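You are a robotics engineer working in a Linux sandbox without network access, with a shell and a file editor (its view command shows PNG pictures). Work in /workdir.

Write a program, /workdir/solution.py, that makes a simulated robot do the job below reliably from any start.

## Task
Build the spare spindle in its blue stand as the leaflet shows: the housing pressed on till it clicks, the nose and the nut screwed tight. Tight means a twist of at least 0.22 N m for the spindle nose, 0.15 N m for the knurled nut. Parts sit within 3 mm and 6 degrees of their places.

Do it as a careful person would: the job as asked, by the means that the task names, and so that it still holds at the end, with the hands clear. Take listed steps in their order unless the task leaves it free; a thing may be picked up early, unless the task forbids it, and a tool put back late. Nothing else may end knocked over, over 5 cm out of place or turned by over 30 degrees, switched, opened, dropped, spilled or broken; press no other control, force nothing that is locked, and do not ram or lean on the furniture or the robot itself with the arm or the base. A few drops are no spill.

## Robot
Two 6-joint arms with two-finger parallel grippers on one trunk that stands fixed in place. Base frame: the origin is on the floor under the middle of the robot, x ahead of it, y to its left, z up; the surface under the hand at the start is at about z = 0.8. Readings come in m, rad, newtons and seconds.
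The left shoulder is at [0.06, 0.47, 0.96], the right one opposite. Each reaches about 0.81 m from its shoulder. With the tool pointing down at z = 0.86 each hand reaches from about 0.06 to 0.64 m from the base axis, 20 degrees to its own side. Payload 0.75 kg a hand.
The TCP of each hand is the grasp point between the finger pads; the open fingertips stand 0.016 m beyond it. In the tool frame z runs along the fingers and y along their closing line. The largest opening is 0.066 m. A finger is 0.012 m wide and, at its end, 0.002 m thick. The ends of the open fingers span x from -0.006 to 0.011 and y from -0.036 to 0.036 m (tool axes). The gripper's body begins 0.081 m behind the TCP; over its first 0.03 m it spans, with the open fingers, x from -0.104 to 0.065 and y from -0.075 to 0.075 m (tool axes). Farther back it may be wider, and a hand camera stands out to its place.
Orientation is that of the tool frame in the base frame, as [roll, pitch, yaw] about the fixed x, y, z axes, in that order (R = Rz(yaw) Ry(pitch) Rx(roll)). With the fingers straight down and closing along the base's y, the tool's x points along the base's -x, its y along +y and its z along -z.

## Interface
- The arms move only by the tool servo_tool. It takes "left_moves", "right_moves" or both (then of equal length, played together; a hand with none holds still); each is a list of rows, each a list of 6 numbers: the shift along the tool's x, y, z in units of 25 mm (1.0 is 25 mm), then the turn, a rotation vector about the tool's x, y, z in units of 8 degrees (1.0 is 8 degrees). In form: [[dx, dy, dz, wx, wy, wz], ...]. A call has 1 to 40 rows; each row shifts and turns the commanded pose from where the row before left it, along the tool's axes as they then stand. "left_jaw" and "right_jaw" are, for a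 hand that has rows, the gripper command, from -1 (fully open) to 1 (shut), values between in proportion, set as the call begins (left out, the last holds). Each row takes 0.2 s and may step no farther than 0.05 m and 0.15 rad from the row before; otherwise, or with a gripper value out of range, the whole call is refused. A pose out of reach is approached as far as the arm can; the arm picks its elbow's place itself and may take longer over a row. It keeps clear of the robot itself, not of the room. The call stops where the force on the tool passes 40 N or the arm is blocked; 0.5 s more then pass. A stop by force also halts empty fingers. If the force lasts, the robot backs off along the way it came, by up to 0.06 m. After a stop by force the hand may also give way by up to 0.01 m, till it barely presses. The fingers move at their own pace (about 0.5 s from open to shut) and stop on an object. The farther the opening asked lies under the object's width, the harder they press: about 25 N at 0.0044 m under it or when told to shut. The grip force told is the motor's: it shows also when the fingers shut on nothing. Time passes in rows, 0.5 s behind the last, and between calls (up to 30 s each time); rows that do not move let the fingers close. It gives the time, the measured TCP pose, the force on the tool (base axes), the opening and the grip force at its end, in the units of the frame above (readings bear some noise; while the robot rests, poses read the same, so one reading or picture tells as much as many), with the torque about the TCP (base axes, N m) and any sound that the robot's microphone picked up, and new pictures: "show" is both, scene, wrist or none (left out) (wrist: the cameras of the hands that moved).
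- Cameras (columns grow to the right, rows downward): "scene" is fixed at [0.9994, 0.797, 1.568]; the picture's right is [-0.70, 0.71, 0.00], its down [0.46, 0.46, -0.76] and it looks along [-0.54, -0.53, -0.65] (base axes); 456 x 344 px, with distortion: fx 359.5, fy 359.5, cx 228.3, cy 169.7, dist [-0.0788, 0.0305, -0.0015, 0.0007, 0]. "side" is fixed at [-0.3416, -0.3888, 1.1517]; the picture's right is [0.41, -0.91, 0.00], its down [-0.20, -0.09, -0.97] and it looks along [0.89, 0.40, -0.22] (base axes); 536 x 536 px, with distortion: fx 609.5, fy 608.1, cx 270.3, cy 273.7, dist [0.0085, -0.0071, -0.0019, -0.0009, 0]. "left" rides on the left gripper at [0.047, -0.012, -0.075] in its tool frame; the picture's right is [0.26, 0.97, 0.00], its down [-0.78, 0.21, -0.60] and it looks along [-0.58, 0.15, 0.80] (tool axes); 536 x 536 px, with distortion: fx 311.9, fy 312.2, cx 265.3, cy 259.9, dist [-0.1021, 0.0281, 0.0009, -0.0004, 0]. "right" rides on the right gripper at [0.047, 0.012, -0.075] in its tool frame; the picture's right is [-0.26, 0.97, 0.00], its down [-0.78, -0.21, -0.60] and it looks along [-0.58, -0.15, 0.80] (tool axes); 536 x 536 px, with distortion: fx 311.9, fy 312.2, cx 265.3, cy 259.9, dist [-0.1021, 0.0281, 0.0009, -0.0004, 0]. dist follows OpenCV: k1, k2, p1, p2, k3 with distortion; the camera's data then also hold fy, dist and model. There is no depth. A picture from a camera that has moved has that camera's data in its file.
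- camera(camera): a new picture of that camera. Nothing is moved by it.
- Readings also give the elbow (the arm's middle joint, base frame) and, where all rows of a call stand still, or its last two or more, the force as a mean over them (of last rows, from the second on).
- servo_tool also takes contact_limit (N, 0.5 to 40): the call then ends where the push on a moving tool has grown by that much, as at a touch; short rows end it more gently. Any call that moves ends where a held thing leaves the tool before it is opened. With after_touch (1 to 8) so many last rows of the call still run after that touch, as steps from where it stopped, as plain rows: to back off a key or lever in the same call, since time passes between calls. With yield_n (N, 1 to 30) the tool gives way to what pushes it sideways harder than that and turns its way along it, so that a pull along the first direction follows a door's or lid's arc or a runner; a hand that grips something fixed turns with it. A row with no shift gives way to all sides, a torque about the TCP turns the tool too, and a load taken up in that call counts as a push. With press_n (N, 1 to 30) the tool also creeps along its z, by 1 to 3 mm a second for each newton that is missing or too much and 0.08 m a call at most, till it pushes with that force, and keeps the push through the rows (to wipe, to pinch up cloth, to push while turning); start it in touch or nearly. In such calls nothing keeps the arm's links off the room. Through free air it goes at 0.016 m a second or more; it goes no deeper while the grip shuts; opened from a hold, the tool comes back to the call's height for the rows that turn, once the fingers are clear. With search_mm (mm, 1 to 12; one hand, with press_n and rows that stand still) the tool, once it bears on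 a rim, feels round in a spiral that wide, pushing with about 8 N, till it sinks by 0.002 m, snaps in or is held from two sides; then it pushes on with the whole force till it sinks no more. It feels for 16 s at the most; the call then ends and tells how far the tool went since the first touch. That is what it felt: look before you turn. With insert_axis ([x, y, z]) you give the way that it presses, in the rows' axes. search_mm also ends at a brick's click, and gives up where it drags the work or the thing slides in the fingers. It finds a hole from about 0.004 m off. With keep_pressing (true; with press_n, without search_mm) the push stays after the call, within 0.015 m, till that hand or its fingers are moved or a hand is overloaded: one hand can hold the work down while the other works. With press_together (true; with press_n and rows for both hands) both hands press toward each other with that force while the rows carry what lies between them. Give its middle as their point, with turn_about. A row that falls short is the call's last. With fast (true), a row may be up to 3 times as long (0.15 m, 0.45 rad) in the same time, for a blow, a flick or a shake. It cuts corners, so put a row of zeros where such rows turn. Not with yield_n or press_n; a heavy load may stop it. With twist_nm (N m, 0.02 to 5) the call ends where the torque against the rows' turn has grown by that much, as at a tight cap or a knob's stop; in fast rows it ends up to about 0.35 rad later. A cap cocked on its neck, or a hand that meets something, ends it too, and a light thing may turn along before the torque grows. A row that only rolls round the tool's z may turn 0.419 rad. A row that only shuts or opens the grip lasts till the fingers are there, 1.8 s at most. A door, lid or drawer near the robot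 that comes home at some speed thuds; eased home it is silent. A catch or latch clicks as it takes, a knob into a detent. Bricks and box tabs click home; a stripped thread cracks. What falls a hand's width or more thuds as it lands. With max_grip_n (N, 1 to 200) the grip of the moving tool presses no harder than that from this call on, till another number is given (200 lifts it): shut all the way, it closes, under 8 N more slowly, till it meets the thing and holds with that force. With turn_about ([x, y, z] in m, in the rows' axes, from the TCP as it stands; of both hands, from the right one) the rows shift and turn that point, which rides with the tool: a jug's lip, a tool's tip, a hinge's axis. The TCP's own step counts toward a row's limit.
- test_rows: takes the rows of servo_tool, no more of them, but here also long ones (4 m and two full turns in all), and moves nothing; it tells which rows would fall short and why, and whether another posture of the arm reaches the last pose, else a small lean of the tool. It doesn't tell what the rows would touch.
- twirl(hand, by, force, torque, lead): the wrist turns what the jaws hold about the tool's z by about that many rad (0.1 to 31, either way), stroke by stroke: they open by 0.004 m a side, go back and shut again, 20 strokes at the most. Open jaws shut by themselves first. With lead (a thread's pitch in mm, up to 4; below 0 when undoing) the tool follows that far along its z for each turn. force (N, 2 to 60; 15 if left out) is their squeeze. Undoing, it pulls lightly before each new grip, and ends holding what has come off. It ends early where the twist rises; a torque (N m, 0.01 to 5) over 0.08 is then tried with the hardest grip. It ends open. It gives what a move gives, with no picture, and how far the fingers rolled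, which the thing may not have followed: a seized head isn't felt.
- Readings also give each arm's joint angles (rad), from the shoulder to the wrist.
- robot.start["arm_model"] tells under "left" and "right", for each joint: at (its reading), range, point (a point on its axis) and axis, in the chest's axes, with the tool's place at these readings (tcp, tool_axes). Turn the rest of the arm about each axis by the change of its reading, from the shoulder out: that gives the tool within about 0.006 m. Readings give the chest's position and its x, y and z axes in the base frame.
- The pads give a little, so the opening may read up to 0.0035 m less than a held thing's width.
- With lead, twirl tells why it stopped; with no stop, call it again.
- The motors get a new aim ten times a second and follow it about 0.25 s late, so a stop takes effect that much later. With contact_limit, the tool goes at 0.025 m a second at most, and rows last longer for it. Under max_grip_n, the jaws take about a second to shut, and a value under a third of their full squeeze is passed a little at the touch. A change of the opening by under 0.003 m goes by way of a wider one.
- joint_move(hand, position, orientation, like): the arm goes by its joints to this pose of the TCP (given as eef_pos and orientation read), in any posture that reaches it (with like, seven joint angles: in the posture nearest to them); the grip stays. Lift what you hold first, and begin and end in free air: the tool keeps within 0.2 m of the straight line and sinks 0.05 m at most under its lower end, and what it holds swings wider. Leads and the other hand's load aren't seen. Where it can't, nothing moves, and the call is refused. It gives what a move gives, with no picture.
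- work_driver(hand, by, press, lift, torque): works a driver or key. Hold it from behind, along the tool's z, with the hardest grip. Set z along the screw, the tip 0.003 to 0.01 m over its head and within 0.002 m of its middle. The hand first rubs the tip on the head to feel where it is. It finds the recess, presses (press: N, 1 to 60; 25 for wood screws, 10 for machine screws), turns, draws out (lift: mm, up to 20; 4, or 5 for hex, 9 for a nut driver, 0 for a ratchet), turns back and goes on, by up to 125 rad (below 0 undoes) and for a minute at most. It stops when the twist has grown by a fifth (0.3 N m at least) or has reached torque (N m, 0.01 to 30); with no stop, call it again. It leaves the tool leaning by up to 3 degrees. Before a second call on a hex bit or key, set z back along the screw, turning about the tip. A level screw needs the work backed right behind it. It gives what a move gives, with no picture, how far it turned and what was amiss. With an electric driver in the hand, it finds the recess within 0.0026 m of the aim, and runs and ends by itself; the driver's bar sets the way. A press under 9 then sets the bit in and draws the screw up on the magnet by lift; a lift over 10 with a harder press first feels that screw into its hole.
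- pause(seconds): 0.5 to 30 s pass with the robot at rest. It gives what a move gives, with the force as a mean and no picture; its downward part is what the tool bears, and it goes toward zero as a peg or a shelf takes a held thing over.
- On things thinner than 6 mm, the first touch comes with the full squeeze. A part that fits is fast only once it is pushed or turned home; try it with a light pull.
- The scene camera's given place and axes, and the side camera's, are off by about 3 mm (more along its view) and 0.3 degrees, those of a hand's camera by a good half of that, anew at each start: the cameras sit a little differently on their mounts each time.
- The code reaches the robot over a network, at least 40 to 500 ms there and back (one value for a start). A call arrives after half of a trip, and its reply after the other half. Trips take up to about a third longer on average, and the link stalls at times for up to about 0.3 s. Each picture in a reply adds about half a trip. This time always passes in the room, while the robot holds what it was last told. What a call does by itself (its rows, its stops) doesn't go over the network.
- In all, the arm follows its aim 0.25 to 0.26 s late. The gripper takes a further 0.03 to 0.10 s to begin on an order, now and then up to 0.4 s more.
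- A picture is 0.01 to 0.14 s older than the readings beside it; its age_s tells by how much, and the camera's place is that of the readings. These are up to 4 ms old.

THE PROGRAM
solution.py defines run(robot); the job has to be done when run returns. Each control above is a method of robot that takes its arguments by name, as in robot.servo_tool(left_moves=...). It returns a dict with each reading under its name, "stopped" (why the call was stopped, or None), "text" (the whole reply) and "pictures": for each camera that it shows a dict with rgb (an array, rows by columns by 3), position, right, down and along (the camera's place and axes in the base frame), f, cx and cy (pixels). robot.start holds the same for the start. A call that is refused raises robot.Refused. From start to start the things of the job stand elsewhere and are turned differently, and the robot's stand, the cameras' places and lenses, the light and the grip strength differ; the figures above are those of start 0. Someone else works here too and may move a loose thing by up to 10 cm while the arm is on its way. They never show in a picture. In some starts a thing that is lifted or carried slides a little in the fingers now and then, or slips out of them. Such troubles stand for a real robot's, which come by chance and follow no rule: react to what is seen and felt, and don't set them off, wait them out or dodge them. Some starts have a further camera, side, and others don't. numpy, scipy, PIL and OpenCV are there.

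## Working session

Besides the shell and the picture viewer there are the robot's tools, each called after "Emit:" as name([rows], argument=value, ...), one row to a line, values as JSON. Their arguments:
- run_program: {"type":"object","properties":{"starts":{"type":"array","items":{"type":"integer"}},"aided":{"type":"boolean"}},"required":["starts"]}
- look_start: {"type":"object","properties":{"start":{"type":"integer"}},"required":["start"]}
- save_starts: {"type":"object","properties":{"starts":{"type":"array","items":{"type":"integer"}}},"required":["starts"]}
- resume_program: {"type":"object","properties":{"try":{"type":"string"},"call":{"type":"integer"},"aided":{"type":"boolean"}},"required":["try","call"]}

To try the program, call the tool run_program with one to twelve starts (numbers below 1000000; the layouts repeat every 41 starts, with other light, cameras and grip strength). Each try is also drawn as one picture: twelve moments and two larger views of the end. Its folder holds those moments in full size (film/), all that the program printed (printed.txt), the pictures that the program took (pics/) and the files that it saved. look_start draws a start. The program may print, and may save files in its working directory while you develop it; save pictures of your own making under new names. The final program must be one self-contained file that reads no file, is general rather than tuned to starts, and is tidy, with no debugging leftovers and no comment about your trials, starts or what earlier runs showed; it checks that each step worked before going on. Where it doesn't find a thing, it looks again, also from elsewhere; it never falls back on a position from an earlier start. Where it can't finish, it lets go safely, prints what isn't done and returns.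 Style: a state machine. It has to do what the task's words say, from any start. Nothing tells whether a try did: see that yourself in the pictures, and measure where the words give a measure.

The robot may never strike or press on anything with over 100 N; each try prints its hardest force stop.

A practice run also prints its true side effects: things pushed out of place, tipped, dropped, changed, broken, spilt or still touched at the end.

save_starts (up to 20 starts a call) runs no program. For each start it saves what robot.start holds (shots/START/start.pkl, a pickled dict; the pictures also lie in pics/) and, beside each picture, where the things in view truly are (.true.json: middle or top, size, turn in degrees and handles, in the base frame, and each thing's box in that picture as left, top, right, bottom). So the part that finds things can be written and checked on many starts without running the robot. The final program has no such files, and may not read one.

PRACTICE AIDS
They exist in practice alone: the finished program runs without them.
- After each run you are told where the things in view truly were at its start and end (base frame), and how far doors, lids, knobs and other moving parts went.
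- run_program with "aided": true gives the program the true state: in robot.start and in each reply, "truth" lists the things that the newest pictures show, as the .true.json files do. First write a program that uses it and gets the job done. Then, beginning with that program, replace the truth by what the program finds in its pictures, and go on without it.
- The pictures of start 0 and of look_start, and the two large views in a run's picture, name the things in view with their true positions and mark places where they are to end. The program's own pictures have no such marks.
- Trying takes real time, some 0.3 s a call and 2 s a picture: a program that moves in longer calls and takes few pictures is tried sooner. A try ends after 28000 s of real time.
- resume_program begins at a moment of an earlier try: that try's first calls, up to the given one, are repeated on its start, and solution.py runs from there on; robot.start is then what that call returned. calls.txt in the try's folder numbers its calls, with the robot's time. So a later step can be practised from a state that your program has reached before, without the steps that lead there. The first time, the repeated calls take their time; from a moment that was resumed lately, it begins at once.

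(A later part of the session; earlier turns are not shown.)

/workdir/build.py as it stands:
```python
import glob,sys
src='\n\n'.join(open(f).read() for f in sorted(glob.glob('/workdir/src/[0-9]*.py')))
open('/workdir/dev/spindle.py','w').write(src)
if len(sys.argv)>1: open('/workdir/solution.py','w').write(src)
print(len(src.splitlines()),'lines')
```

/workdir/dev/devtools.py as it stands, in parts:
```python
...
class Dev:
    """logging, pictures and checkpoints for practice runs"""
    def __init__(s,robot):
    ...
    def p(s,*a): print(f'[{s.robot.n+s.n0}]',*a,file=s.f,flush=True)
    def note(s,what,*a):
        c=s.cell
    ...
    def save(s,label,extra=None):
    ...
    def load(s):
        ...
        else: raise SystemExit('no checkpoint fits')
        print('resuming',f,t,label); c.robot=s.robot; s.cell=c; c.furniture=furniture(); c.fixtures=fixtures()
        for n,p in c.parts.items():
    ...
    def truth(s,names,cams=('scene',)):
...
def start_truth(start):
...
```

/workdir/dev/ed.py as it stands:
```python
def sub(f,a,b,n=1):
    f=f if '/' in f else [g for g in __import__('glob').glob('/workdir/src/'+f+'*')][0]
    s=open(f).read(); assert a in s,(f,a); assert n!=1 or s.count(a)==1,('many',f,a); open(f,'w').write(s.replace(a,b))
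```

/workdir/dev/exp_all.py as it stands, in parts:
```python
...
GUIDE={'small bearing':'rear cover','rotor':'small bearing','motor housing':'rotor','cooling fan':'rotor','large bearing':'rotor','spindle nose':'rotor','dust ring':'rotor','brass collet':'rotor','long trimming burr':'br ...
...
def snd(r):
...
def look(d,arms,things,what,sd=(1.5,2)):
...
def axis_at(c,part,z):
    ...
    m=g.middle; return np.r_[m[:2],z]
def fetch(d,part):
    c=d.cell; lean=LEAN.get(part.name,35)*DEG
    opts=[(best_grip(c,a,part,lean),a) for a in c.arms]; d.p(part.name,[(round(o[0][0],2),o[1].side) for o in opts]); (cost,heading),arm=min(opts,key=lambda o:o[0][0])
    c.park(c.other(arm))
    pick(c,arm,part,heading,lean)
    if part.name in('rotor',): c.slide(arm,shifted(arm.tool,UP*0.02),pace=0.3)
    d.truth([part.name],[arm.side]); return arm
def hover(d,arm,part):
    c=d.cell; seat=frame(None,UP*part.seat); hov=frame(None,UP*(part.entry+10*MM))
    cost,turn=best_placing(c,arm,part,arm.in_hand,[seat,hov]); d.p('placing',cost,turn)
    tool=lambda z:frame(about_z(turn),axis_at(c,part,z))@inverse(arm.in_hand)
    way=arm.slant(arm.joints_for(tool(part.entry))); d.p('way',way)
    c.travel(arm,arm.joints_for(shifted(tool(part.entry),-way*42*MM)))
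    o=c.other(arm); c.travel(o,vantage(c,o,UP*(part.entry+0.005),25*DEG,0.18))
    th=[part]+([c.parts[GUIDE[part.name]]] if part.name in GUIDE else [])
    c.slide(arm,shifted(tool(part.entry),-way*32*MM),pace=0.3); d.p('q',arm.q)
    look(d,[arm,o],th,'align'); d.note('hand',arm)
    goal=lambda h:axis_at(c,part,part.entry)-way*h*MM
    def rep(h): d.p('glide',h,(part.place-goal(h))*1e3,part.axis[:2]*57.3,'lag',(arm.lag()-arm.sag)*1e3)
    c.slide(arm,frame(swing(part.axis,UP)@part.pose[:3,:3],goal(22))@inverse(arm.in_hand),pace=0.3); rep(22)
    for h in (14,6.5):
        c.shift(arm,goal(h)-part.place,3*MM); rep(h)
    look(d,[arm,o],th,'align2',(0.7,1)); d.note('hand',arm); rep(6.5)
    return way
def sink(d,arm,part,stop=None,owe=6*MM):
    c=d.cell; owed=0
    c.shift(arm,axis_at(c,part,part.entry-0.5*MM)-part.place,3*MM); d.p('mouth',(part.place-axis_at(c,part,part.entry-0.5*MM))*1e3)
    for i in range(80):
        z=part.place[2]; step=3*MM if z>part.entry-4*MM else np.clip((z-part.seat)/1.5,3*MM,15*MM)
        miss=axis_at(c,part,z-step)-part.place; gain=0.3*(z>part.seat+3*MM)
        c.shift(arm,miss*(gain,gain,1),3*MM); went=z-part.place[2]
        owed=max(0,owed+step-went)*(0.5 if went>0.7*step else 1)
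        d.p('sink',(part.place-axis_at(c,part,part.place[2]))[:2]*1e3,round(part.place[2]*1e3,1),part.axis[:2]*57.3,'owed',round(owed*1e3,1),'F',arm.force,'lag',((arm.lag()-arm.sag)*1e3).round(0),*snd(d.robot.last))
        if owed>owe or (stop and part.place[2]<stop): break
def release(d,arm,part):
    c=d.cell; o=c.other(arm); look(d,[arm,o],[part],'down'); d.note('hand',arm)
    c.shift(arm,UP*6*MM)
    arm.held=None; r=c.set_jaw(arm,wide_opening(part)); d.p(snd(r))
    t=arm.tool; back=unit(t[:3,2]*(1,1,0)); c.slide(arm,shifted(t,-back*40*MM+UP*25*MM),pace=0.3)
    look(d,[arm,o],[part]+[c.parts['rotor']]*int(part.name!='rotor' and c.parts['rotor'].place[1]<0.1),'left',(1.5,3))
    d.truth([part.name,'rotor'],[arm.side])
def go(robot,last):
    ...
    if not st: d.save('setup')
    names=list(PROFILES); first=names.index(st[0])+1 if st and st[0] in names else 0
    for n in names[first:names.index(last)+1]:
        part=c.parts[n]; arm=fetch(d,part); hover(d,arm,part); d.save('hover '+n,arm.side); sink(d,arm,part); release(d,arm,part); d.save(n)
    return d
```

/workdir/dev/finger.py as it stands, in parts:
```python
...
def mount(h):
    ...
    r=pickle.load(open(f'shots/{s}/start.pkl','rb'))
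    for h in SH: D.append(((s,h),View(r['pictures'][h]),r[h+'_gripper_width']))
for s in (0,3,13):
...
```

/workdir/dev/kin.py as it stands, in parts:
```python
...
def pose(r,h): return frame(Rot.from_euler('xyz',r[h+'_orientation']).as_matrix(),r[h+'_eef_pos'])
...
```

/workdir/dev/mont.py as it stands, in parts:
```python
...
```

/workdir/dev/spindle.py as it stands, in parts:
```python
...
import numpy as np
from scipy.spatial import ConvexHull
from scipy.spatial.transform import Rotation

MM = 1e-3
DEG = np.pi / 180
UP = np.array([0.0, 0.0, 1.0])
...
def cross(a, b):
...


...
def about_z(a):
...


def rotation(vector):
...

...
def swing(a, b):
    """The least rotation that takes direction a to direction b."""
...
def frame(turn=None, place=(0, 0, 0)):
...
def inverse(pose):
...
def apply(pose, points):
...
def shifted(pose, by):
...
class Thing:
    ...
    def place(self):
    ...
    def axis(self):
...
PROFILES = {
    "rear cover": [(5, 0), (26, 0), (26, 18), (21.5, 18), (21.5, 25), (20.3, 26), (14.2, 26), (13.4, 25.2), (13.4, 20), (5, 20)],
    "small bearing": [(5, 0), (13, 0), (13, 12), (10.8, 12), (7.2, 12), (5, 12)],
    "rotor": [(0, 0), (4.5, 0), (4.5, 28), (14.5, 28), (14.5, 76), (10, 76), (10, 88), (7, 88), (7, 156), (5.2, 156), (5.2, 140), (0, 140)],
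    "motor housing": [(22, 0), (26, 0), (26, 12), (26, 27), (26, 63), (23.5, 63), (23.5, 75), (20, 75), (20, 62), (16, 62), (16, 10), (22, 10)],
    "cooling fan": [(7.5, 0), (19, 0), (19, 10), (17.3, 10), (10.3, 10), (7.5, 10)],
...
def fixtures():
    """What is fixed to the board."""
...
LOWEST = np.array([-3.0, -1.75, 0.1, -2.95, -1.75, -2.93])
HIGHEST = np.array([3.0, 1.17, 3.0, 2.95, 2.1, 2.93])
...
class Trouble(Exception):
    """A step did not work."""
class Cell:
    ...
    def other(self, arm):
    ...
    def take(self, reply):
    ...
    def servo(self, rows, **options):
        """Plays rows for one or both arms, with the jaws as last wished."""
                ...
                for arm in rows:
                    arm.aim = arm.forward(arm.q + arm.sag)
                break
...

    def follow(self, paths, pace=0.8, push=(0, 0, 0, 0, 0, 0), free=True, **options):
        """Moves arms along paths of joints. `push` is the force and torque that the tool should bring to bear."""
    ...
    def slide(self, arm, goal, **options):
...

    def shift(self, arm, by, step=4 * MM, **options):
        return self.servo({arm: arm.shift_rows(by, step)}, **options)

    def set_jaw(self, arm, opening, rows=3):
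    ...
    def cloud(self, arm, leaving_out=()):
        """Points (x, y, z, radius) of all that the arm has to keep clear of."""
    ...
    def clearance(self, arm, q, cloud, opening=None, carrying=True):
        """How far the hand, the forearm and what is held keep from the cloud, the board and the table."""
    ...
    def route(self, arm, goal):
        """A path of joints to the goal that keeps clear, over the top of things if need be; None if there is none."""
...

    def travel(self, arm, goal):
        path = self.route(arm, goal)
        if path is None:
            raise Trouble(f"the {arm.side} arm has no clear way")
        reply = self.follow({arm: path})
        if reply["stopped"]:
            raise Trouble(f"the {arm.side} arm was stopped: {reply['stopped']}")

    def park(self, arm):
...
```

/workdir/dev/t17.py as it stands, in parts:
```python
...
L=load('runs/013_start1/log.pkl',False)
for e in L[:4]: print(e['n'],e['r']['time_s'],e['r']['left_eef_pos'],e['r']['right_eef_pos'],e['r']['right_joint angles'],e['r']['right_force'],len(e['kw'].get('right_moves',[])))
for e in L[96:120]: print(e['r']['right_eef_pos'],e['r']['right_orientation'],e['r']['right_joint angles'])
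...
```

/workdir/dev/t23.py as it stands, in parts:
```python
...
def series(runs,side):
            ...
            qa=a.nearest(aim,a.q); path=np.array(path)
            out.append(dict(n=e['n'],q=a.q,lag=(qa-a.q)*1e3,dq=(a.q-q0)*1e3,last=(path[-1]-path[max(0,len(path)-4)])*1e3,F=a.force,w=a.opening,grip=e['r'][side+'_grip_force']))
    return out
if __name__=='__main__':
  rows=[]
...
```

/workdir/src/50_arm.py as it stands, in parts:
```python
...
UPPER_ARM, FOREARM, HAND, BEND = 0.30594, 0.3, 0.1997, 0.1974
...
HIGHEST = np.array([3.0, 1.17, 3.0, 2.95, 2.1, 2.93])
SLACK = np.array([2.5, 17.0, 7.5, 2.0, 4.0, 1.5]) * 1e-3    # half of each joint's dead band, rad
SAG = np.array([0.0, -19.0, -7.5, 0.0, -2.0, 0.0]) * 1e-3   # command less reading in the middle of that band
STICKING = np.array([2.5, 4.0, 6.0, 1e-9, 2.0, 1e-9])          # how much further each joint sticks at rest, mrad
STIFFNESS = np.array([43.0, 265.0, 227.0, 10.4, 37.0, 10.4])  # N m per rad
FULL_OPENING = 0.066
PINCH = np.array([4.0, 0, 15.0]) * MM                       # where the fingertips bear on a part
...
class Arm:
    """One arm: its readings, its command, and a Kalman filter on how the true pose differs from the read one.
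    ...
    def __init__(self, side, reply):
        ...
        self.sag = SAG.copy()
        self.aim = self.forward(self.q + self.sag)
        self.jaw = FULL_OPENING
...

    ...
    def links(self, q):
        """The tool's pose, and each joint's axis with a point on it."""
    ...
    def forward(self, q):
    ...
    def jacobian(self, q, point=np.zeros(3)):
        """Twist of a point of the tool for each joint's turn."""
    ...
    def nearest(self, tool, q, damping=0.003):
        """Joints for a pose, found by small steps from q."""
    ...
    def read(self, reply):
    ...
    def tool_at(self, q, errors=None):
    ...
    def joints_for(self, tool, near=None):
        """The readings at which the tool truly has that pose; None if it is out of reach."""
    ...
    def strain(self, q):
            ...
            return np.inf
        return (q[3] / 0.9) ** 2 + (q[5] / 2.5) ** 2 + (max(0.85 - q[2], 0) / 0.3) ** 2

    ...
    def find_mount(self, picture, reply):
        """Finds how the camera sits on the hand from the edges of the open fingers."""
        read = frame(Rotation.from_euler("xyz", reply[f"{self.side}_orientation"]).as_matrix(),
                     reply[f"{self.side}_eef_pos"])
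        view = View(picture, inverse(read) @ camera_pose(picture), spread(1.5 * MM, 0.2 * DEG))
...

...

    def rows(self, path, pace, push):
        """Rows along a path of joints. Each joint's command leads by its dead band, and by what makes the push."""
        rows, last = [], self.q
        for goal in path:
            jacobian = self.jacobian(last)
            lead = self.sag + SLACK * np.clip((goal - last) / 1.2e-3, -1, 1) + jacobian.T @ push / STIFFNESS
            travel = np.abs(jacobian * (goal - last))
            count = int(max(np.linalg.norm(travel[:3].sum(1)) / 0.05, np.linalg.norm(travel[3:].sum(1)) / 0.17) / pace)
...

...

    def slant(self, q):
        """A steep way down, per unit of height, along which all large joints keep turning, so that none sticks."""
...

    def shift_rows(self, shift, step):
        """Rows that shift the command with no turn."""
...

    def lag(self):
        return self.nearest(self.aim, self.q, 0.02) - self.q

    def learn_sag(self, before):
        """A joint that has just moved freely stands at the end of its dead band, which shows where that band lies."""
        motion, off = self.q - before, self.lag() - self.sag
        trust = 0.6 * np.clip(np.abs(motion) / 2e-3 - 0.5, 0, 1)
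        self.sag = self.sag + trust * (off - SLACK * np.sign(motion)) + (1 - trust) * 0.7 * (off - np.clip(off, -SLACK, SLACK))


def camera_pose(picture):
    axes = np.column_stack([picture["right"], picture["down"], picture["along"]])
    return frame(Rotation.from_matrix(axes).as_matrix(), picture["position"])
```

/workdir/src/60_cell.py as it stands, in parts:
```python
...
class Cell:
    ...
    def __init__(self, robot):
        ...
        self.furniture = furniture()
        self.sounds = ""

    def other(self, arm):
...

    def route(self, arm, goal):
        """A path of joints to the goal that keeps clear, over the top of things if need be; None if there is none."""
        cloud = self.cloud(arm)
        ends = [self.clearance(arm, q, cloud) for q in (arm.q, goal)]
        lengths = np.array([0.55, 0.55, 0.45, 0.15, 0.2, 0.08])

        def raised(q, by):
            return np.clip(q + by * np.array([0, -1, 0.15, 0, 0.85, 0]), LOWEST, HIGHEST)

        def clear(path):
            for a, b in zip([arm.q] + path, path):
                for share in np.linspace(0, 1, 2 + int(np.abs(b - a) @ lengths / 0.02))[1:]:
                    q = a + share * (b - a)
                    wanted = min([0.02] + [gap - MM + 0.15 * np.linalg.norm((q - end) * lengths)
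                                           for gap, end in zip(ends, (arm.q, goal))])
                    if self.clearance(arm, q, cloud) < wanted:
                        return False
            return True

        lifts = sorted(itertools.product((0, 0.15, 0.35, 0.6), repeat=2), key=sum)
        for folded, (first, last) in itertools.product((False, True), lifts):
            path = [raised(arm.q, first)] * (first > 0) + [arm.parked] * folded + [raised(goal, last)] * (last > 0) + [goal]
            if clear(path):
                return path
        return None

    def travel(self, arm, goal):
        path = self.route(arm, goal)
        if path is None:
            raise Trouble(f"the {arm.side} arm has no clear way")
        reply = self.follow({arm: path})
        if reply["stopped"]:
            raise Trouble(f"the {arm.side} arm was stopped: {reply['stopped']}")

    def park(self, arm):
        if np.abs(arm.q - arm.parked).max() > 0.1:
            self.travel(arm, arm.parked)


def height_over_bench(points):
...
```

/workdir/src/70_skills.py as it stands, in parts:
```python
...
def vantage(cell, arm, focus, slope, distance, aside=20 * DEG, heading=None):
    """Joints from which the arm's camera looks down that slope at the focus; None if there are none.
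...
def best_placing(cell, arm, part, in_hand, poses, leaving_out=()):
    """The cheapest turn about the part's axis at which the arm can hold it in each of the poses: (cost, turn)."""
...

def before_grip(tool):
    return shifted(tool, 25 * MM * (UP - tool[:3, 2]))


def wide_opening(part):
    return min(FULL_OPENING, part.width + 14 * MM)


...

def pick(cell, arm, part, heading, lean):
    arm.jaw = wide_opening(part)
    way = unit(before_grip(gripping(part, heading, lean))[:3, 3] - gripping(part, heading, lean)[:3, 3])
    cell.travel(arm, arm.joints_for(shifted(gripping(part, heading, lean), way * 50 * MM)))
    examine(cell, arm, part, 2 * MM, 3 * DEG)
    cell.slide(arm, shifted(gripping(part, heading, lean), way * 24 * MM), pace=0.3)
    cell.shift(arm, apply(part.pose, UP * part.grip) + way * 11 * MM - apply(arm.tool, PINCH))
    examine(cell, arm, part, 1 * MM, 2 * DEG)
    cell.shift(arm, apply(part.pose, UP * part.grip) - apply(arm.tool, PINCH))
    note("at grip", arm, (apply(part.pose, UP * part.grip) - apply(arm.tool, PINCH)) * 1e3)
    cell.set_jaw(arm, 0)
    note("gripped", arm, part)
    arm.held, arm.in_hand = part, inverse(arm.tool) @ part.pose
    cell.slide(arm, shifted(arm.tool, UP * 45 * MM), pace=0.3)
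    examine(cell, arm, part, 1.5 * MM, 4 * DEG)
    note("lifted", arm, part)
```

```bash
cd /workdir; python - <<'E'
import sys; sys.path.insert(0,'/workdir/dev')
from devtools import *
for s in range(41):
    T=start_truth(s); S=np.r_[T['spindle build stand']['centre'][:2],0.81]
    print(s,(S[:2]*1e3).astype(int),[(n[:7],T[n]['tilt']) if n in T else (n,'?') for n in PROFILES if n not in T or T[n]['tilt']>1])
E
```

```text
0 [395 -10] [('small b', 30)]
1 [395 -10] [('brass c', 90)]
2 [395 -10] [('cooling', 18), ('knurled', 90)]
3 [545  40] []
4 [ 395 -110] [('small b', 90), ('spindle', 13)]
5 [395 -10] [('spindle', 12)]
6 [395 -10] [('large b', 32)]
7 [395 -10] []
8 [395 -10] [('dust ri', 36)]
9 [445 -60] []
10 [395 -10] [('cooling', 22), ('spindle', 11), ('brass c', 90)]
11 [395 -60] []
12 [395 -10] [('large b', 27)]
13 [ 445 -160] [('small b', 45), ('knurled', 90)]
14 [395 -10] [('rear co', 18)]
15 [395 -10] [('knurled', 90)]
16 [395 -10] [('rear co', 17)]
17 [545  40] [('motor h', 17), ('dust ri', 40)]
18 [445 -60] [('rear co', 17), ('small b', 90)]
19 [395 -10] [('rear co', 21), ('cooling', 24)]
20 [495  90] [('knurled', 25)]
21 [ 495 -110] [('rear co', 19), ('cooling', 16)]
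22 [395 -10] [('spindle', 13), ('knurled', 90)]
23 [395 -60] [('large b', 34)]
24 [495  40] [('small b', 46), ('spindle', 12)]
25 [495  40] []
26 [395 -10] [('spindle', 16), ('dust ri', 30)]
27 [ 395 -110] [('spindle', 11), ('dust ri', 25)]
28 [395 -10] [('large b', 36), ('spindle', 18), ('knurled', 90)]
29 [395 -10] []
30 [395 -10] [('large b', 29), ('spindle', 15)]
31 [495 -60] [('spindle', 15), ('knurled', 90)]
32 [395 -60] [('large b', 27)]
33 [495  90] []
34 [395 -10] [('brass c', 90), ('knurled', 90)]
35 [395 -10] [('small b', 35), ('large b', 34), ('spindle', 16)]
36 [395 -10] []
37 [495  40] []
38 [ 395 -110] [('rear co', 15), ('small b', 42), ('cooling', 17)]
39 [395 -60] [('spindle', 15)]
40 [395 -10] [('spindle', 11)]
```

```bash
cd /workdir; python - <<'E'
import sys; sys.path.insert(0,'/workdir/dev')
from ed import sub
s=open('src/50_arm.py').read()
a=s.index("    def slant(self"); b=s.index("    def shift_rows(")
s=s[:a]+'''    def slant(self, q, aside):
        """A steep way down, per unit of height, along which neither the shoulder nor the elbow has to turn back."""
        _, axes, pivots = self.links(q)
        shoulder, elbow = cross(axes[1], pivots[3] - pivots[1:3])
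        way = 0.55 * shoulder / -shoulder[2] + 0.45 * elbow / -elbow[2]
        return self.base[:3, :3] @ (way + aside * axes[1])

'''+s[b:]
s=s.replace(s[s.index("STICKING ="):s.index("STIFFNESS =")],"")
s=s.replace("[2.5, 17.0, 7.5, 2.0, 4.0, 1.5]","[2.5, 8.0, 7.0, 2.0, 4.0, 1.5]").replace("[0.0, -19.0, -7.5, 0.0, -2.0, 0.0]","[0.0, -8.0, -7.5, 0.0, -2.0, 0.0]")
s=s.replace("self.aim = self.forward(self.q + self.sag)","self.aim = self.forward(self.q + self.band(self.q)[0])")
s=s.replace('''    def rows(self, path, pace, push):''','''    def band(self, q):
        """The middle and half the width of each joint's dead band. The shoulder's grow with the arm's reach."""
        load = max(0, 0.55 * np.sin(q[1] + BEND) + 0.4 * np.sin(q[1] + q[2])) * np.array([0, 1e-3, 0, 0, 0, 0])
        return self.sag - 25 * load, SLACK + 18 * load

    def rows(self, path, pace, push):''')
s=s.replace('''            lead = self.sag + SLACK * np.clip((goal - last) / 1.2e-3, -1, 1) + jacobian.T @ push / STIFFNESS
''','''            middle, slack = self.band(goal)
            sense = np.clip(sense + (goal - last) / 2e-3, -1, 1)
            lead = middle + slack * sense + jacobian.T @ push / STIFFNESS
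''').replace('''        rows, last = [], self.q
''','''        rows, last, sense = [], self.q, np.clip(self.lag() / self.band(self.q)[1], -1, 1)
''')
a=s.index("    def lag(self)"); b=s.index("def camera_pose")
s=s[:a]+'''    def lag(self):
        """How far each joint's command is from the middle of its dead band."""
        return self.nearest(self.aim, self.q, 0.02) - self.q - self.band(self.q)[0]

    def learn_sag(self, before):
        """A joint that has just moved freely stands at the end of its dead band, which shows where that band lies."""
        motion, off, slack = self.q - before, self.lag(), self.band(self.q)[1]
        trust = np.clip(np.abs(motion) / 3e-3 - 0.7, 0, 1) * np.where(motion > 0, 0.9, [0.9, 0.25, 0.5, 0.9, 0.9, 0.9])
        self.sag = self.sag + trust * (off - slack * np.sign(motion)) + (1 - trust) * 0.7 * (off - np.clip(off, -slack, slack))


'''+s[b:]
s=s.replace('''        return (q[3] / 0.9) ** 2 + (q[5] / 2.5) ** 2 + (max(0.85 - q[2], 0) / 0.3) ** 2''','''        return ((q[3] / 0.9) ** 2 + (q[5] / 2.5) ** 2 + (max(0.85 - q[2], 0) / 0.3) ** 2
                + (max(0.42 - abs(q[4]), 0) / 0.12) ** 2)''')
open('src/50_arm.py','w').write(s)
sub('60',"arm.aim = arm.forward(arm.q + arm.sag)","arm.aim = arm.forward(arm.q + arm.band(arm.q)[0])")
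sub('60','''    def shift(self, arm, by, step=4 * MM, **options):
        return self.servo({arm: arm.shift_rows(by, step)}, **options)
''','''    def shift(self, arm, by, free=True, **options):
        before = arm.q
        reply = self.servo({arm: arm.shift_rows(by, 4 * MM)}, **options)
        if free:
            arm.learn_sag(before)
        return reply

    def come_down(self, arm, tool):
        """Travels to a pose by way of a point above it, so that the joints arrive turning as they do on the way down."""
        goal = arm.joints_for(tool)
        above = goal - np.array([0, 0.06, 0.03, 0, -0.09, 0])
        self.travel(arm, above, [goal])
''')
sub('60','''    def travel(self, arm, goal):
        path = self.route(arm, goal)
        if path is None:
            raise Trouble(f"the {arm.side} arm has no clear way")
        reply = self.follow({arm: path})
''','''    def travel(self, arm, goal, onward=()):
        path = self.route(arm, goal)
        if path is None:
            raise Trouble(f"the {arm.side} arm has no clear way")
        reply = self.follow({arm: path})
        if onward and not reply["stopped"]:
            reply = self.follow({arm: onward}, pace=0.3)
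''')
s=open('src/70_skills.py').read()
a=s.index("def before_grip"); b=s.index("def wide_opening")
s=s[:a]+'''def before_grip(tool):
    return shifted(tool, 50 * MM * UP)


'''+s[b:]
a=s.index("def pick(")
s=s[:a]+'''def pick(cell, arm, part, heading, lean):
    def tool(height):
        return shifted(gripping(part, heading, lean), -way * height)

    def step(height):
        cell.shift(arm, apply(tool(height), PINCH) - apply(arm.tool, PINCH))
        note("step", height * 1e3, (apply(arm.tool, PINCH) - apply(tool(height), PINCH)) * 1e3, arm.lag() * 1e3)

    arm.jaw = wide_opening(part)
    way = arm.slant(arm.joints_for(gripping(part, heading, lean)), 0)
    clear = min(part.shape.height - part.grip, 25 * MM)
    cell.come_down(arm, tool(clear + 28 * MM))
    examine(cell, arm, part, 2 * MM, 3 * DEG)
    cell.slide(arm, tool(clear + 12 * MM), pace=0.3)
    step(7 * MM)
    examine(cell, arm, part, 1 * MM, 2 * DEG)
    step(2.5 * MM)
    step(0.3 * MM)
    cell.set_jaw(arm, 0)
    note("gripped", arm, part)
    arm.held, arm.in_hand = part, inverse(arm.tool) @ part.pose
    cell.slide(arm, shifted(arm.tool, UP * 45 * MM), pace=0.3)
    examine(cell, arm, part, 1.5 * MM, 4 * DEG)
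    note("lifted", arm, part)
'''
open('src/70_skills.py','w').write(s)
s=open('/workdir/dev/exp_all.py').read()
a=s.index("def fetch"); b=s.index("def go(")
s=s[:a]+'''def fetch(d,part):
    c=d.cell; opts=[]
    for a in c.arms:
        for lean in np.arange(25,66,5)*DEG:
            cost,heading=best_grip(c,a,part,lean)
            if cost<np.inf:
                G=inverse(gripping(part,heading,lean))@part.pose
                opts.append((cost+best_placing(c,a,part,G,[frame(None,UP*z) for z in (part.seat,part.entry+30*MM)])[0]+((lean/DEG-40)/25)**2,heading,lean,a))
    cost,heading,lean,arm=min(opts,key=lambda o:o[0]); d.p(part.name,arm.side,round(cost,2),'lean',round(lean/DEG))
    c.park(c.other(arm))
    pick(c,arm,part,heading,lean)
    if part.name in('rotor',): c.slide(arm,shifted(arm.tool,UP*0.02),pace=0.3)
    d.truth([part.name],[arm.side]); return arm
def hover(d,arm,part):
    c=d.cell; seat=frame(None,UP*part.seat); hov=frame(None,UP*(part.entry+30*MM))
    cost,turn=best_placing(c,arm,part,arm.in_hand,[seat,hov])
    tool=lambda z:frame(about_z(turn),axis_at(c,part,z))@inverse(arm.in_hand)
    way=arm.slant(arm.joints_for(tool(part.entry)),0.35)
    c.come_down(arm,shifted(tool(part.entry),-way*26*MM))
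    o=c.other(arm); c.travel(o,vantage(c,o,UP*(part.entry+0.005),25*DEG,0.18))
    th=[part]+([c.parts[GUIDE[part.name]]] if part.name in GUIDE else [])
    d.p('placing',round(cost,2),'way',way,'q',arm.q)
    look(d,[arm,o],th,'align'); d.note('hand',arm)
    goal=lambda h:axis_at(c,part,part.entry)-way*h*MM
    def rep(h): d.p('glide',h,(part.place-goal(h))*1e3,part.axis[:2]*57.3,'lag',(arm.lag()*1e3).round(0))
    c.slide(arm,frame(swing(part.axis,UP)@part.pose[:3,:3],goal(14))@inverse(arm.in_hand),pace=0.3); rep(14)
    c.shift(arm,goal(7.5)-part.place); rep(7.5)
    look(d,[arm,o],th,'align2',(0.7,1)); d.note('hand',arm); rep(7.5)
    for h in (3.5,1.5,0.3):
        c.shift(arm,goal(h)-part.place); rep(h)
def sink(d,arm,part,stop=None,need=3):
    c=d.cell; owed=0; ref=arm.force[2]; slow=0
    for i in range(80):
        z=part.place[2]; step=2*MM if z>part.entry-4*MM or slow else np.clip((z-part.seat)/1.5,2*MM,10*MM)
        miss=axis_at(c,part,z-step)-part.place; gain=0.5*(z>part.seat+2*MM)*(not slow); q0=arm.q
        c.shift(arm,miss*(gain,gain,1),free=False); went=z-part.place[2]
        if went>0.5*step: slow=0; owed=0; arm.learn_sag(q0)
        else: slow+=1; owed+=step-went
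        d.p('sink',(part.place-axis_at(c,part,part.place[2]))[:2]*1e3,round(part.place[2]*1e3,1),part.axis[:2]*57.3,'owed',round(owed*1e3,1),'F',arm.force,'lag',(arm.lag()*1e3).round(0),*snd(d.robot.last))
        if (slow>=need and arm.force[2]-ref>2.5) or slow>6 or (stop and part.place[2]<stop): break
    return owed
def release(d,arm,part,owed):
    c=d.cell; o=c.other(arm); look(d,[arm,o],[part],'down'); d.note('hand',arm)
    c.shift(arm,UP*owed,free=False)
    arm.held=None; r=c.set_jaw(arm,wide_opening(part)); d.p(snd(r))
    t=arm.tool; c.slide(arm,shifted(t,-t[:3,2]*40*MM+UP*10*MM),pace=0.3)
    look(d,[arm,o],[part]+[c.parts['rotor']]*int(part.name!='rotor' and c.parts['rotor'].place[1]<0.1),'left',(1.5,3))
    d.truth([part.name]+['rotor']*(part.name!='rotor'),[arm.side])
'''+s[b:]
s=s.replace("hover(d,arm,part); d.save('hover '+n,arm.side); sink(d,arm,part); release(d,arm,part); d.save(n)","d.save('holding '+n,arm.side); hover(d,arm,part); release(d,arm,part,sink(d,arm,part)); d.save(n)")
open('/workdir/dev/exp_all.py','w').write(s)
E
python build.py
cat > solution.py <<'E'
import sys; sys.path.insert(0,'/workdir/dev')
from exp_all import *
def run(robot): go(robot,'motor housing')
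E
cat > dev/mock.py <<'E'
"""kinematic stand-in for the robot, to catch crashes before a real run"""
from devtools import *
import tempfile
class Refused(Exception): pass
class Mock:
    Refused=Refused
    def __init__(s,start):
        s.start=pickle.load(open(f'/workdir/shots/{start}/start.pkl','rb')); s.arms={h:Arm(h,s.start) for h in('left','right')}; s.t=0
        for a in s.arms.values(): a.aim=a.forward(a.q)
        s.mount={h:inverse(a.aim)@camera_pose(s.start['pictures'][h]) for h,a in s.arms.items()}
    def reply(s,cams=()):
        r=dict(stopped=None,text='',time_s=s.t,pictures={})
        for h,a in s.arms.items():
            T=a.forward(a.q); j=np.zeros(7); j[[0,1,3,4,5,6]]=a.q*np.array([-a.sign,1,1,-a.sign,1,-a.sign])
            r.update({h+'_eef_pos':T[:3,3],h+'_orientation':Rotation.from_matrix(T[:3,:3]).as_euler('xyz'),h+'_joint angles':j,h+'_gripper_width':a.jaw,h+'_force':np.zeros(3),h+'_torque':np.zeros(3),h+'_grip_force':0})
            if h in cams:
                C=T@s.mount[h]; r['pictures'][h]={**s.start['pictures'][h],'position':C[:3,3],'right':C[:3,0],'down':C[:3,1],'along':C[:3,2]}
                if s.t>1.5: r['pictures'][h]['rgb']=np.zeros((536,536,3),np.uint8)
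        return r
    def servo_tool(s,show=None,**kw):
        for h,a in s.arms.items():
            rows=kw.get(h+'_moves',[]); assert len(rows)<=40
            for r in rows:
                assert np.linalg.norm(r[:3])<=2 and np.linalg.norm(r[3:])*8*DEG<=0.15,r
                a.aim=a.aim@frame(rotation(np.array(r[3:])*8*DEG),np.array(r[:3])*0.025); a.cmd=a.nearest(a.aim,getattr(a,'cmd',a.q)); m,w=a.band(a.q); a.q=np.clip(a.q,a.cmd-m-w,a.cmd-m+w)
            if h+'_jaw' in kw: a.jaw=(1-kw[h+'_jaw'])/2*0.066
        s.t+=0.7+0.2*max(len(kw.get(h+'_moves',[])) for h in s.arms)
        return s.reply([h for h in s.arms if h+'_moves' in kw] if show else ())
    def pause(s,seconds): s.t+=seconds; return s.reply()
    def camera(s,camera): return {}
if __name__=='__main__':
    import runpy
    d=f'/tmp/mock_start{sys.argv[1]}'; os.makedirs(d,exist_ok=True); os.chdir(d); Dev.save=lambda *a:None
    runpy.run_path('/workdir/solution.py')['run'](Mock(int(sys.argv[1])))
E
time python dev/mock.py 7; grep -v "sink\|#" /tmp/mock_start7/notes.txt | cut -c1-150 | head -30
```

```text
1107 lines
[16] rear cover left 1.39 lean 35
[21] step 7.0 [-0.36  0.54  0.3 ] [ 2.57 18.56  6.98  2.   -3.97 -1.5 ]
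[23] step 2.5 [-0.1   0.14  0.05] [ 2.54 18.55  6.99  2.01 -3.99 -1.5 ]
[24] step 0.3 [-0.05  0.07  0.03] [ 2.52 18.54  6.99  2.01 -3.99 -1.49]
[25] gripped left open 0.0 pinch [-111.98  275.97   13.33] F [0. 0. 0.] 
[27] lifted left open 0.0 pinch [-111.69  275.95   58.72] F [0. 0. 0.] grip pt [0.17 0.02 0.29] lean 35.0 side 0.0
[32] placing 0.04 way [ 0.18  0.35 -1.  ] q [-0.96  0.52  1.5  -0.1   0.51  0.16]
[33] hand left open 0.0 pinch [-4.5  -8.66 71.98] F [0. 0. 0.] grip pt [0.17 0.02 0.29] lean 35.0 side 0.0
[34] glide 14 [-0.14 -0.06 -0.09] [ 0. -0.] lag [ 3. 21.  7. -2. -4.  1.]
[35] glide 7.5 [-0.17  0.17  0.05] [0.01 0.  ] lag [ 3. 21.  7. -2. -4.  1.]
[36] hand left open 0.0 pinch [-1.55 -2.42 53.88] F [0. 0. 0.] grip pt [0.17 0.02 0.29] lean 35.0 side 0.0
[36] glide 7.5 [-0.17  0.17  0.05] [0.01 0.  ] lag [ 3. 21.  7. -2. -4.  1.]
[37] glide 3.5 [-0.11  0.11  0.02] [0.01 0.01] lag [ 3. 21.  7. -2. -4.  1.]
[38] glide 1.5 [-0.05  0.05  0.01] [0.01 0.01] lag [ 3. 21.  7. -2. -4.  1.]
[39] glide 0.3 [-0.03  0.03  0.01] [0.01 0.01] lag [ 3. 21.  7. -2. -4.  1.]
[120] hand left open 0.0 pinch [  -7.37    8.86 -117.41] F [0. 0. 0.] grip pt [0.17 0.02 0.29] lean 35.0 side 0.0
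[122] []
[125] small bearing left 2.06 lean 35
[132] step 7.0 [-0.06  0.36  0.11] [-0.62 20.63  7.    1.95 -3.99 -1.5 ]
[134] step 2.5 [-0.    0.26  0.05] [-1.   20.61  7.    1.95 -3.99 -1.5 ]
[135] step 0.3 [0.04 0.18 0.02] [-1.35 20.6   6.99  1.95 -4.   -1.49]
[136] gripped left open 0.0 pinch [-18.91 235.11   9.82] F [0. 0. 0.] 
[138] lifted left open 0.0 pinch [-18.81 234.97  55.17] F [0. 0. 0.] grip pt [0.3  0.05 0.19] lean 35.0 side -0.0
[142] placing 0.03 way [ 0.2   0.33 -1.  ] q [-0.96  0.46  1.55 -0.1   0.52  0.15]
[143] hand left open 0.0 pinch [-12.62   0.03  86.91] F [0. 0. 0.] grip pt [0.3  0.05 0.19] lean 35.0 side -0.0
[144] glide 14 [-0.17 -0.1  -0.07] [-0.01 -0.01] lag [ 3. 21.  7. -2. -4.  1.]
[145] glide 7.5 [-0.17  0.17  0.04] [-0.01 -0.  ] lag [ 3. 21.  7. -2. -4.  2.]
[146] hand left open 0.0 pinch [-8.96  6.44 68.36] F [0. 0. 0.] grip pt [0.3  0.05 0.19] lean 35.0 side -0.0
[146] glide 7.5 [-0.17  0.17  0.04] [-0.01 -0.  ] lag [ 3. 21.  7. -2. -4.  2.]
[147] glide 3.5 [-0.11  0.11  0.02] [-0. -0.] lag [ 3. 21.  7. -2. -4.  2.]
real	0m47.732s
user	0m46.022s
sys	0m0.709s
```

Emit:
run_program(starts=[7], aided=true)

```text
start 7: the program crashed; ended at 84 s after 32 calls; force stops 0; side effects: sp cover is still touched; sp cover does not stay where it was left; picture: runs/021_start7/film.png
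truly, at the start (base frame, m): rear cover middle [0.283, 0.266, 0.823], turned 98.0 degrees; small bearing middle [0.376, 0.225, 0.816], turned -14.0 degrees; rotor middle [0.475, 0.215, 0.89], turned -90.0 degrees; cooling fan middle [0.273, 0.09, 0.815], turned -75.0 degrees; large bearing middle [0.393, -0.133, 0.816], turned -151.0 degrees; dust ring middle [0.314, -0.127, 0.814], turned -127.0 degrees; brass collet middle [0.412, -0.181, 0.819], turned 104.0 degrees; long trimming burr middle [0.485, -0.23, 0.835], turned -90.0 degrees; motor housing middle [0.448, 0.094, 0.847], turned 39.0 degrees; spindle nose middle [0.46, -0.135, 0.828], turned -90.0 degrees; knurled nut middle [0.448, -0.282, 0.821], turned 179.0 degrees; spindle build stand middle [0.395, -0.01, 0.826], turned -90.0 degrees; spindle kit board middle [0.4, -0.01, 0.82], turned -90.0 degrees; toggle clamp lever middle [0.629, -0.097, 0.917], turned to -0.0 degrees (shut 0.0, open 62.0); carbon offcut middle [0.715, -0.279, 0.911], turned -90.0 degrees; toggle clamp arm middle [0.768, -0.097, 0.916], turned to 0.0 degrees (shut -1.0, open 100.0)
truly, at the end (base frame, m): rear cover middle [0.388, -0.02, 0.882], turned -32.0 degrees; small bearing middle [0.376, 0.225, 0.816], turned -14.0 degrees; rotor middle [0.475, 0.215, 0.89], turned -90.0 degrees; cooling fan middle [0.273, 0.09, 0.815], turned -74.0 degrees; large bearing middle [0.393, -0.133, 0.816], turned -151.0 degrees; dust ring middle [0.314, -0.127, 0.814], turned -127.0 degrees; brass collet middle [0.412, -0.181, 0.819], turned 104.0 degrees; long trimming burr middle [0.485, -0.23, 0.835], turned -90.0 degrees; motor housing middle [0.448, 0.094, 0.847], turned 39.0 degrees; spindle nose middle [0.46, -0.135, 0.828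], turned -90.0 degrees; knurled nut middle [0.448, -0.282, 0.821], turned 179.0 degrees; spindle build stand middle [0.395, -0.01, 0.826], turned -90.0 degrees; spindle kit board middle [0.4, -0.01, 0.82], turned -90.0 degrees; toggle clamp lever middle [0.629, -0.097, 0.917], turned to -0.0 degrees (shut 0.0, open 62.0); black router burr middle [0.69, 0.181, 0.85], turned 0.0 degrees; collet nut middle [0.69, 0.208, 0.85], turned 0.0 degrees
truly, parts that move: toggle clamp lever turns from 0 (shut) to 62 (open) degrees: -0 at the start, -0 to -0 on the way, -0 at the end; toggle clamp arm turns from -1 (shut) to 100 (open) degrees: 0 at the start, 0 to 0 on the way, 0 at the end
Traceback (most recent call last):
  File "solution.py", line 3, in run
    def run(robot): go(robot,'motor housing')
                    ~~^^^^^^^^^^^^^^^^^^^^^^^
  File "/workdir/dev/exp_all.py", line 72, in go
    part=c.parts[n]; arm=fetch(d,part); d.save('holding '+n,arm.side); hover(d,arm,part); release(d,arm,part,sink(d,arm,part)); d.save(n)
                                                                       ~~~~~^^^^^^^^^^^^
  File "/workdir/dev/exp_all.py", line 37, in hover
    o=c.other(arm); c.travel(o,vantage(c,o,UP*(part.entry+0.005),25*DEG,0.18))
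                    ~~~~~~~~^^^^^^^^^^^^^^^^^^^^^^^^^^^^^^^^^^^^^^^^^^^^^^^^^^
  File "/workdir/dev/spindle.py", line 979, in travel
    raise Trouble(f"the {arm.side} arm has no clear way")
spindle.Trouble: the right arm has no clear way
```

```bash
cd /workdir; tail -n +8 runs/021_start7/notes.txt | grep -v "hand\|gripped" | sed 's/  */ /g' | cut -c1-170
```

```text
[17] rear cover left 1.39 lean 35
[20] #7 examine rear cover [-112.43 276.38 -0.13] tilt [-0.6 -1. ] cover:594/0.63
[22] step 7.0 [ 0.31 -0.76 0.59] [-1.56 18.78 7.12 2. -4.08 -1.53]
[23] #8 examine rear cover [-112.27 276.06 -0.02] tilt [-0.5 -0.2] cover:691/0.59
[24] step 2.5 [ 0.03 -0.16 0. ] [-1.15 18.84 6.95 1.8 -3.91 -1.5 ]
[25] step 0.3 [-0.65 -0.23 -0.39] [-0.09 18.29 7.01 2.53 -4.01 -1.35]
[28] #9 examine rear cover [-112.71 276.4 45.03] tilt [-0.7 -0.3] cover:630/0.58
[28] lifted left open 51.0 pinch [-112.82 276.21 57.41] F [ 0.7 0.3 -2.8] grip pt [-0.46 0.08 -0.42] lean 36.0 side 0.5
[29] TRUTH rear cover [-112. 276. 45.] tilt 0 yaw 97.0 [45. 71.]
[30] CHECKPOINT holding rear cover call 30 time 73.9 real 69 cpu 10
```

```bash
cd /workdir; cat > dev/t26.py <<'E'
from devtools import *
c,label,extra,n,S=pickle.load(open('ckpt/7_73.9.pkl','rb')); L=load('runs/021_start7/log.pkl',False); c.take(L[-1]['r']); o=c.arms[1]
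q=vantage(c,o,UP*0.038,25*DEG,0.18); print(o.q,q,o.tool_at(q)[:3,3]); cl=c.cloud(o)
t=time.time()
for lift in (0,0.35):
  g=q+lift*np.array([0,-1,0.15,0,0.85,0])
  print([round(c.clearance(o,o.q+(g-o.q)*s,cl)*1e3) for s in np.linspace(0,1,15)],[round(c.clearance(o,g+(q-g)*s,cl)*1e3) for s in np.linspace(0,1,15)])
print((time.time()-t)/60)
E
python dev/t26.py
```

```text
[ 1.15 -0.81  2.26  0.01  1.1  -0.01] [ 0.95  0.31  2.25 -0.06 -0.45 -0.02] [-0.06 -0.07  0.07]
[50, 50, 50, 50, 50, 50, 50, 50, 50, 43, 31, 23, 16, 18, 20] [20, 20, 20, 20, 20, 20, 20, 20, 20, 20, 20, 20, 20, 20, 20]
[50, 50, 50, 50, 50, 50, 50, 50, 50, 50, 50, 50, 46, 36, 34] [34, 32, 31, 30, 25, 19, 14, 13, 12, 12, 12, 16, 17, 17, 20]
0.0032262086868286135
```

```bash
cd /workdir; python - <<'E'
import sys; sys.path.insert(0,'/workdir/dev')
from ed import sub
s=open('src/60_cell.py').read()
a=s.index("    def route(self"); b=s.index("    def travel(self")
s=s[:a]+'''    def route(self, arm, goal):
        """The shortest clear path of joints to the goal, through a growing net of postures; None if there is none."""
        cloud, ends = self.cloud(arm), (arm.q, goal)
        gaps = [self.clearance(arm, q, cloud) for q in ends]
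        lengths = np.array([0.55, 0.55, 0.45, 0.15, 0.2, 0.08])

        def clear(q):
            allowed = [gap - MM + 0.2 * np.linalg.norm((q - end) * lengths) for gap, end in zip(gaps, ends)]
            return self.clearance(arm, q, cloud) > min(18 * MM, *allowed)

        def passable(a, b):
            count = int(np.abs(b - a) @ lengths / 0.02) + 1
            return all(clear(a + (b - a) * k / count) for k in sorted(range(1, count), key=lambda k: -(k & -k)))

        nodes, verdicts = [*ends, arm.parked], {}
        fresh = [end + by * np.array([0, -1, 0.15, 0, 0.85, 0]) for end in ends for by in (0.12, 0.3, 0.6)]
        fresh += [arm.nearest(arm.forward(end) @ frame(None, -UP * by), end, 0.05) for end in ends for by in (0.04, 0.1)]
        for _ in range(5):
            nodes += [q for q in np.clip(fresh, LOWEST, HIGHEST) if clear(q)]
            while True:
                costs = cdist(nodes * lengths, nodes * lengths) + 0.05
                for pair, verdict in verdicts.items():
                    costs[pair] = costs[pair] * verdict
                before, way = dijkstra(costs, indices=0, return_predecessors=True)[1], [1]
                while way[0] > 0:
                    way.insert(0, before[way[0]])
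                if way[0] < 0:
                    break
                for a, b in zip(way, way[1:]):
                    if (a, b) not in verdicts:
                        verdicts[a, b] = verdicts[b, a] = passable(nodes[a], nodes[b])
                    if not verdicts[a, b]:
                        break
                else:
                    return [nodes[k] for k in way[1:]]
            fresh = [end + self.dice.normal(0, 0.06 / lengths) - (0, 0.1, 0, 0, 0, 0) for end in ends for _ in range(8)]
        return None

'''+s[b:]
s=s.replace('''        self.sounds = ""
''','''        self.dice = np.random.default_rng(0)
''')
s=s.replace('''        reply = self.follow({arm: path})
        if onward''','''        reply = self.follow({arm: [q for corner in path[:-1] for q in (corner, corner)] + [goal]})
        if onward''')
open('src/60_cell.py','w').write(s)
sub('10',"from scipy.spatial import ConvexHull\n","from scipy.sparse.csgraph import dijkstra\nfrom scipy.spatial import ConvexHull\nfrom scipy.spatial.distance import cdist\n")
sub('dev/devtools.py',"c.fixtures=fixtures()","c.fixtures=fixtures(); c.dice=np.random.default_rng(0)")
sub('dev/exp_all.py','''    names=list(PROFILES); first=names.index(st[0])+1 if st and st[0] in names else 0
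''','''    names=list(PROFILES); first=names.index(st[0])+1 if st and st[0] in names else 0
    holding=st and st[0].startswith('holding')
    if holding: first=names.index(st[0][8:])
''')
sub('dev/exp_all.py',"arm=fetch(d,part); d.save('holding '+n,arm.side); hover","\n        if holding: arm=[a for a in c.arms if a.held][0]; holding=False\n        else: arm=fetch(d,part); d.save('holding '+n,arm.side)\n        hover")
E
python build.py; cat >> dev/t26.py <<'E'
c.dice=np.random.default_rng(0); t=time.time(); print(c.route(o,q),time.time()-t)
E
python dev/t26.py | tail -1
```

```text
1121 lines
[array([ 0.94,  0.17,  2.38, -0.07, -0.43, -0.01]), array([ 0.95,  0.31,  2.25, -0.06, -0.45, -0.02])] 0.46060633659362793
```

Emit:
resume_program(try="021_start7", call=30, aided=true)

```text
start 7: the program ran to its end; ended at 338 s after 154 calls; force stops 0; side effects: none; picture: runs/022_start7/film.png
truly, at the start (base frame, m): rear cover middle [0.283, 0.266, 0.823], turned 98.0 degrees; small bearing middle [0.376, 0.225, 0.816], turned -14.0 degrees; rotor middle [0.475, 0.215, 0.89], turned -90.0 degrees; cooling fan middle [0.273, 0.09, 0.815], turned -75.0 degrees; large bearing middle [0.393, -0.133, 0.816], turned -151.0 degrees; dust ring middle [0.314, -0.127, 0.814], turned -127.0 degrees; brass collet middle [0.412, -0.181, 0.819], turned 104.0 degrees; long trimming burr middle [0.485, -0.23, 0.835], turned -90.0 degrees; motor housing middle [0.448, 0.094, 0.847], turned 39.0 degrees; spindle nose middle [0.46, -0.135, 0.828], turned -90.0 degrees; knurled nut middle [0.448, -0.282, 0.821], turned 179.0 degrees; spindle build stand middle [0.395, -0.01, 0.826], turned -90.0 degrees; spindle kit board middle [0.4, -0.01, 0.82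], turned -90.0 degrees; toggle clamp lever middle [0.629, -0.097, 0.917], turned to -0.0 degrees (shut 0.0, open 62.0); carbon offcut middle [0.715, -0.279, 0.911], turned -90.0 degrees; toggle clamp arm middle [0.768, -0.097, 0.916], turned to 0.0 degrees (shut -1.0, open 100.0)
truly, at the end (base frame, m): rear cover middle [0.395, -0.01, 0.848], turned -32.0 degrees; small bearing middle [0.395, -0.01, 0.861], turned -144.0 degrees; rotor middle [0.395, -0.01, 0.917], turned -170.0 degrees; cooling fan middle [0.273, 0.09, 0.815], turned -75.0 degrees; large bearing middle [0.393, -0.133, 0.816], turned -151.0 degrees; dust ring middle [0.314, -0.127, 0.814], turned -127.0 degrees; brass collet middle [0.412, -0.181, 0.819], turned 104.0 degrees; long trimming burr middle [0.485, -0.23, 0.835], turned -90.0 degrees; motor housing middle [0.395, -0.01, 0.892], turned 21.0 degrees; spindle nose middle [0.46, -0.135, 0.828], turned -90.0 degrees; knurled nut middle [0.448, -0.282, 0.821], turned 179.0 degrees; spindle build stand middle [0.395, -0.01, 0.826], turned -90.0 degrees; spindle kit board middle [0.4, -0.01, 0.82], turned -90.0 degrees; toggle clamp lever middle [0.629, -0.097, 0.917], turned to -0.0 degrees (shut 0.0, open 62.0); black router burr middle [0.69, 0.181, 0.85], turned 0.0 degrees; collet nut middle [0.69, 0.208, 0.85], turned 0.0 degrees
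truly, parts that move: toggle clamp lever turns from 0 (shut) to 62 (open) degrees: -0 at the start, -0 to -0 on the way, -0 at the end; toggle clamp arm turns from -1 (shut) to 100 (open) degrees: 0 at the start, 0 to 0 on the way, 0 at the end
resuming /workdir/ckpt/7_73.9.pkl 73.3 holding rear cover
```

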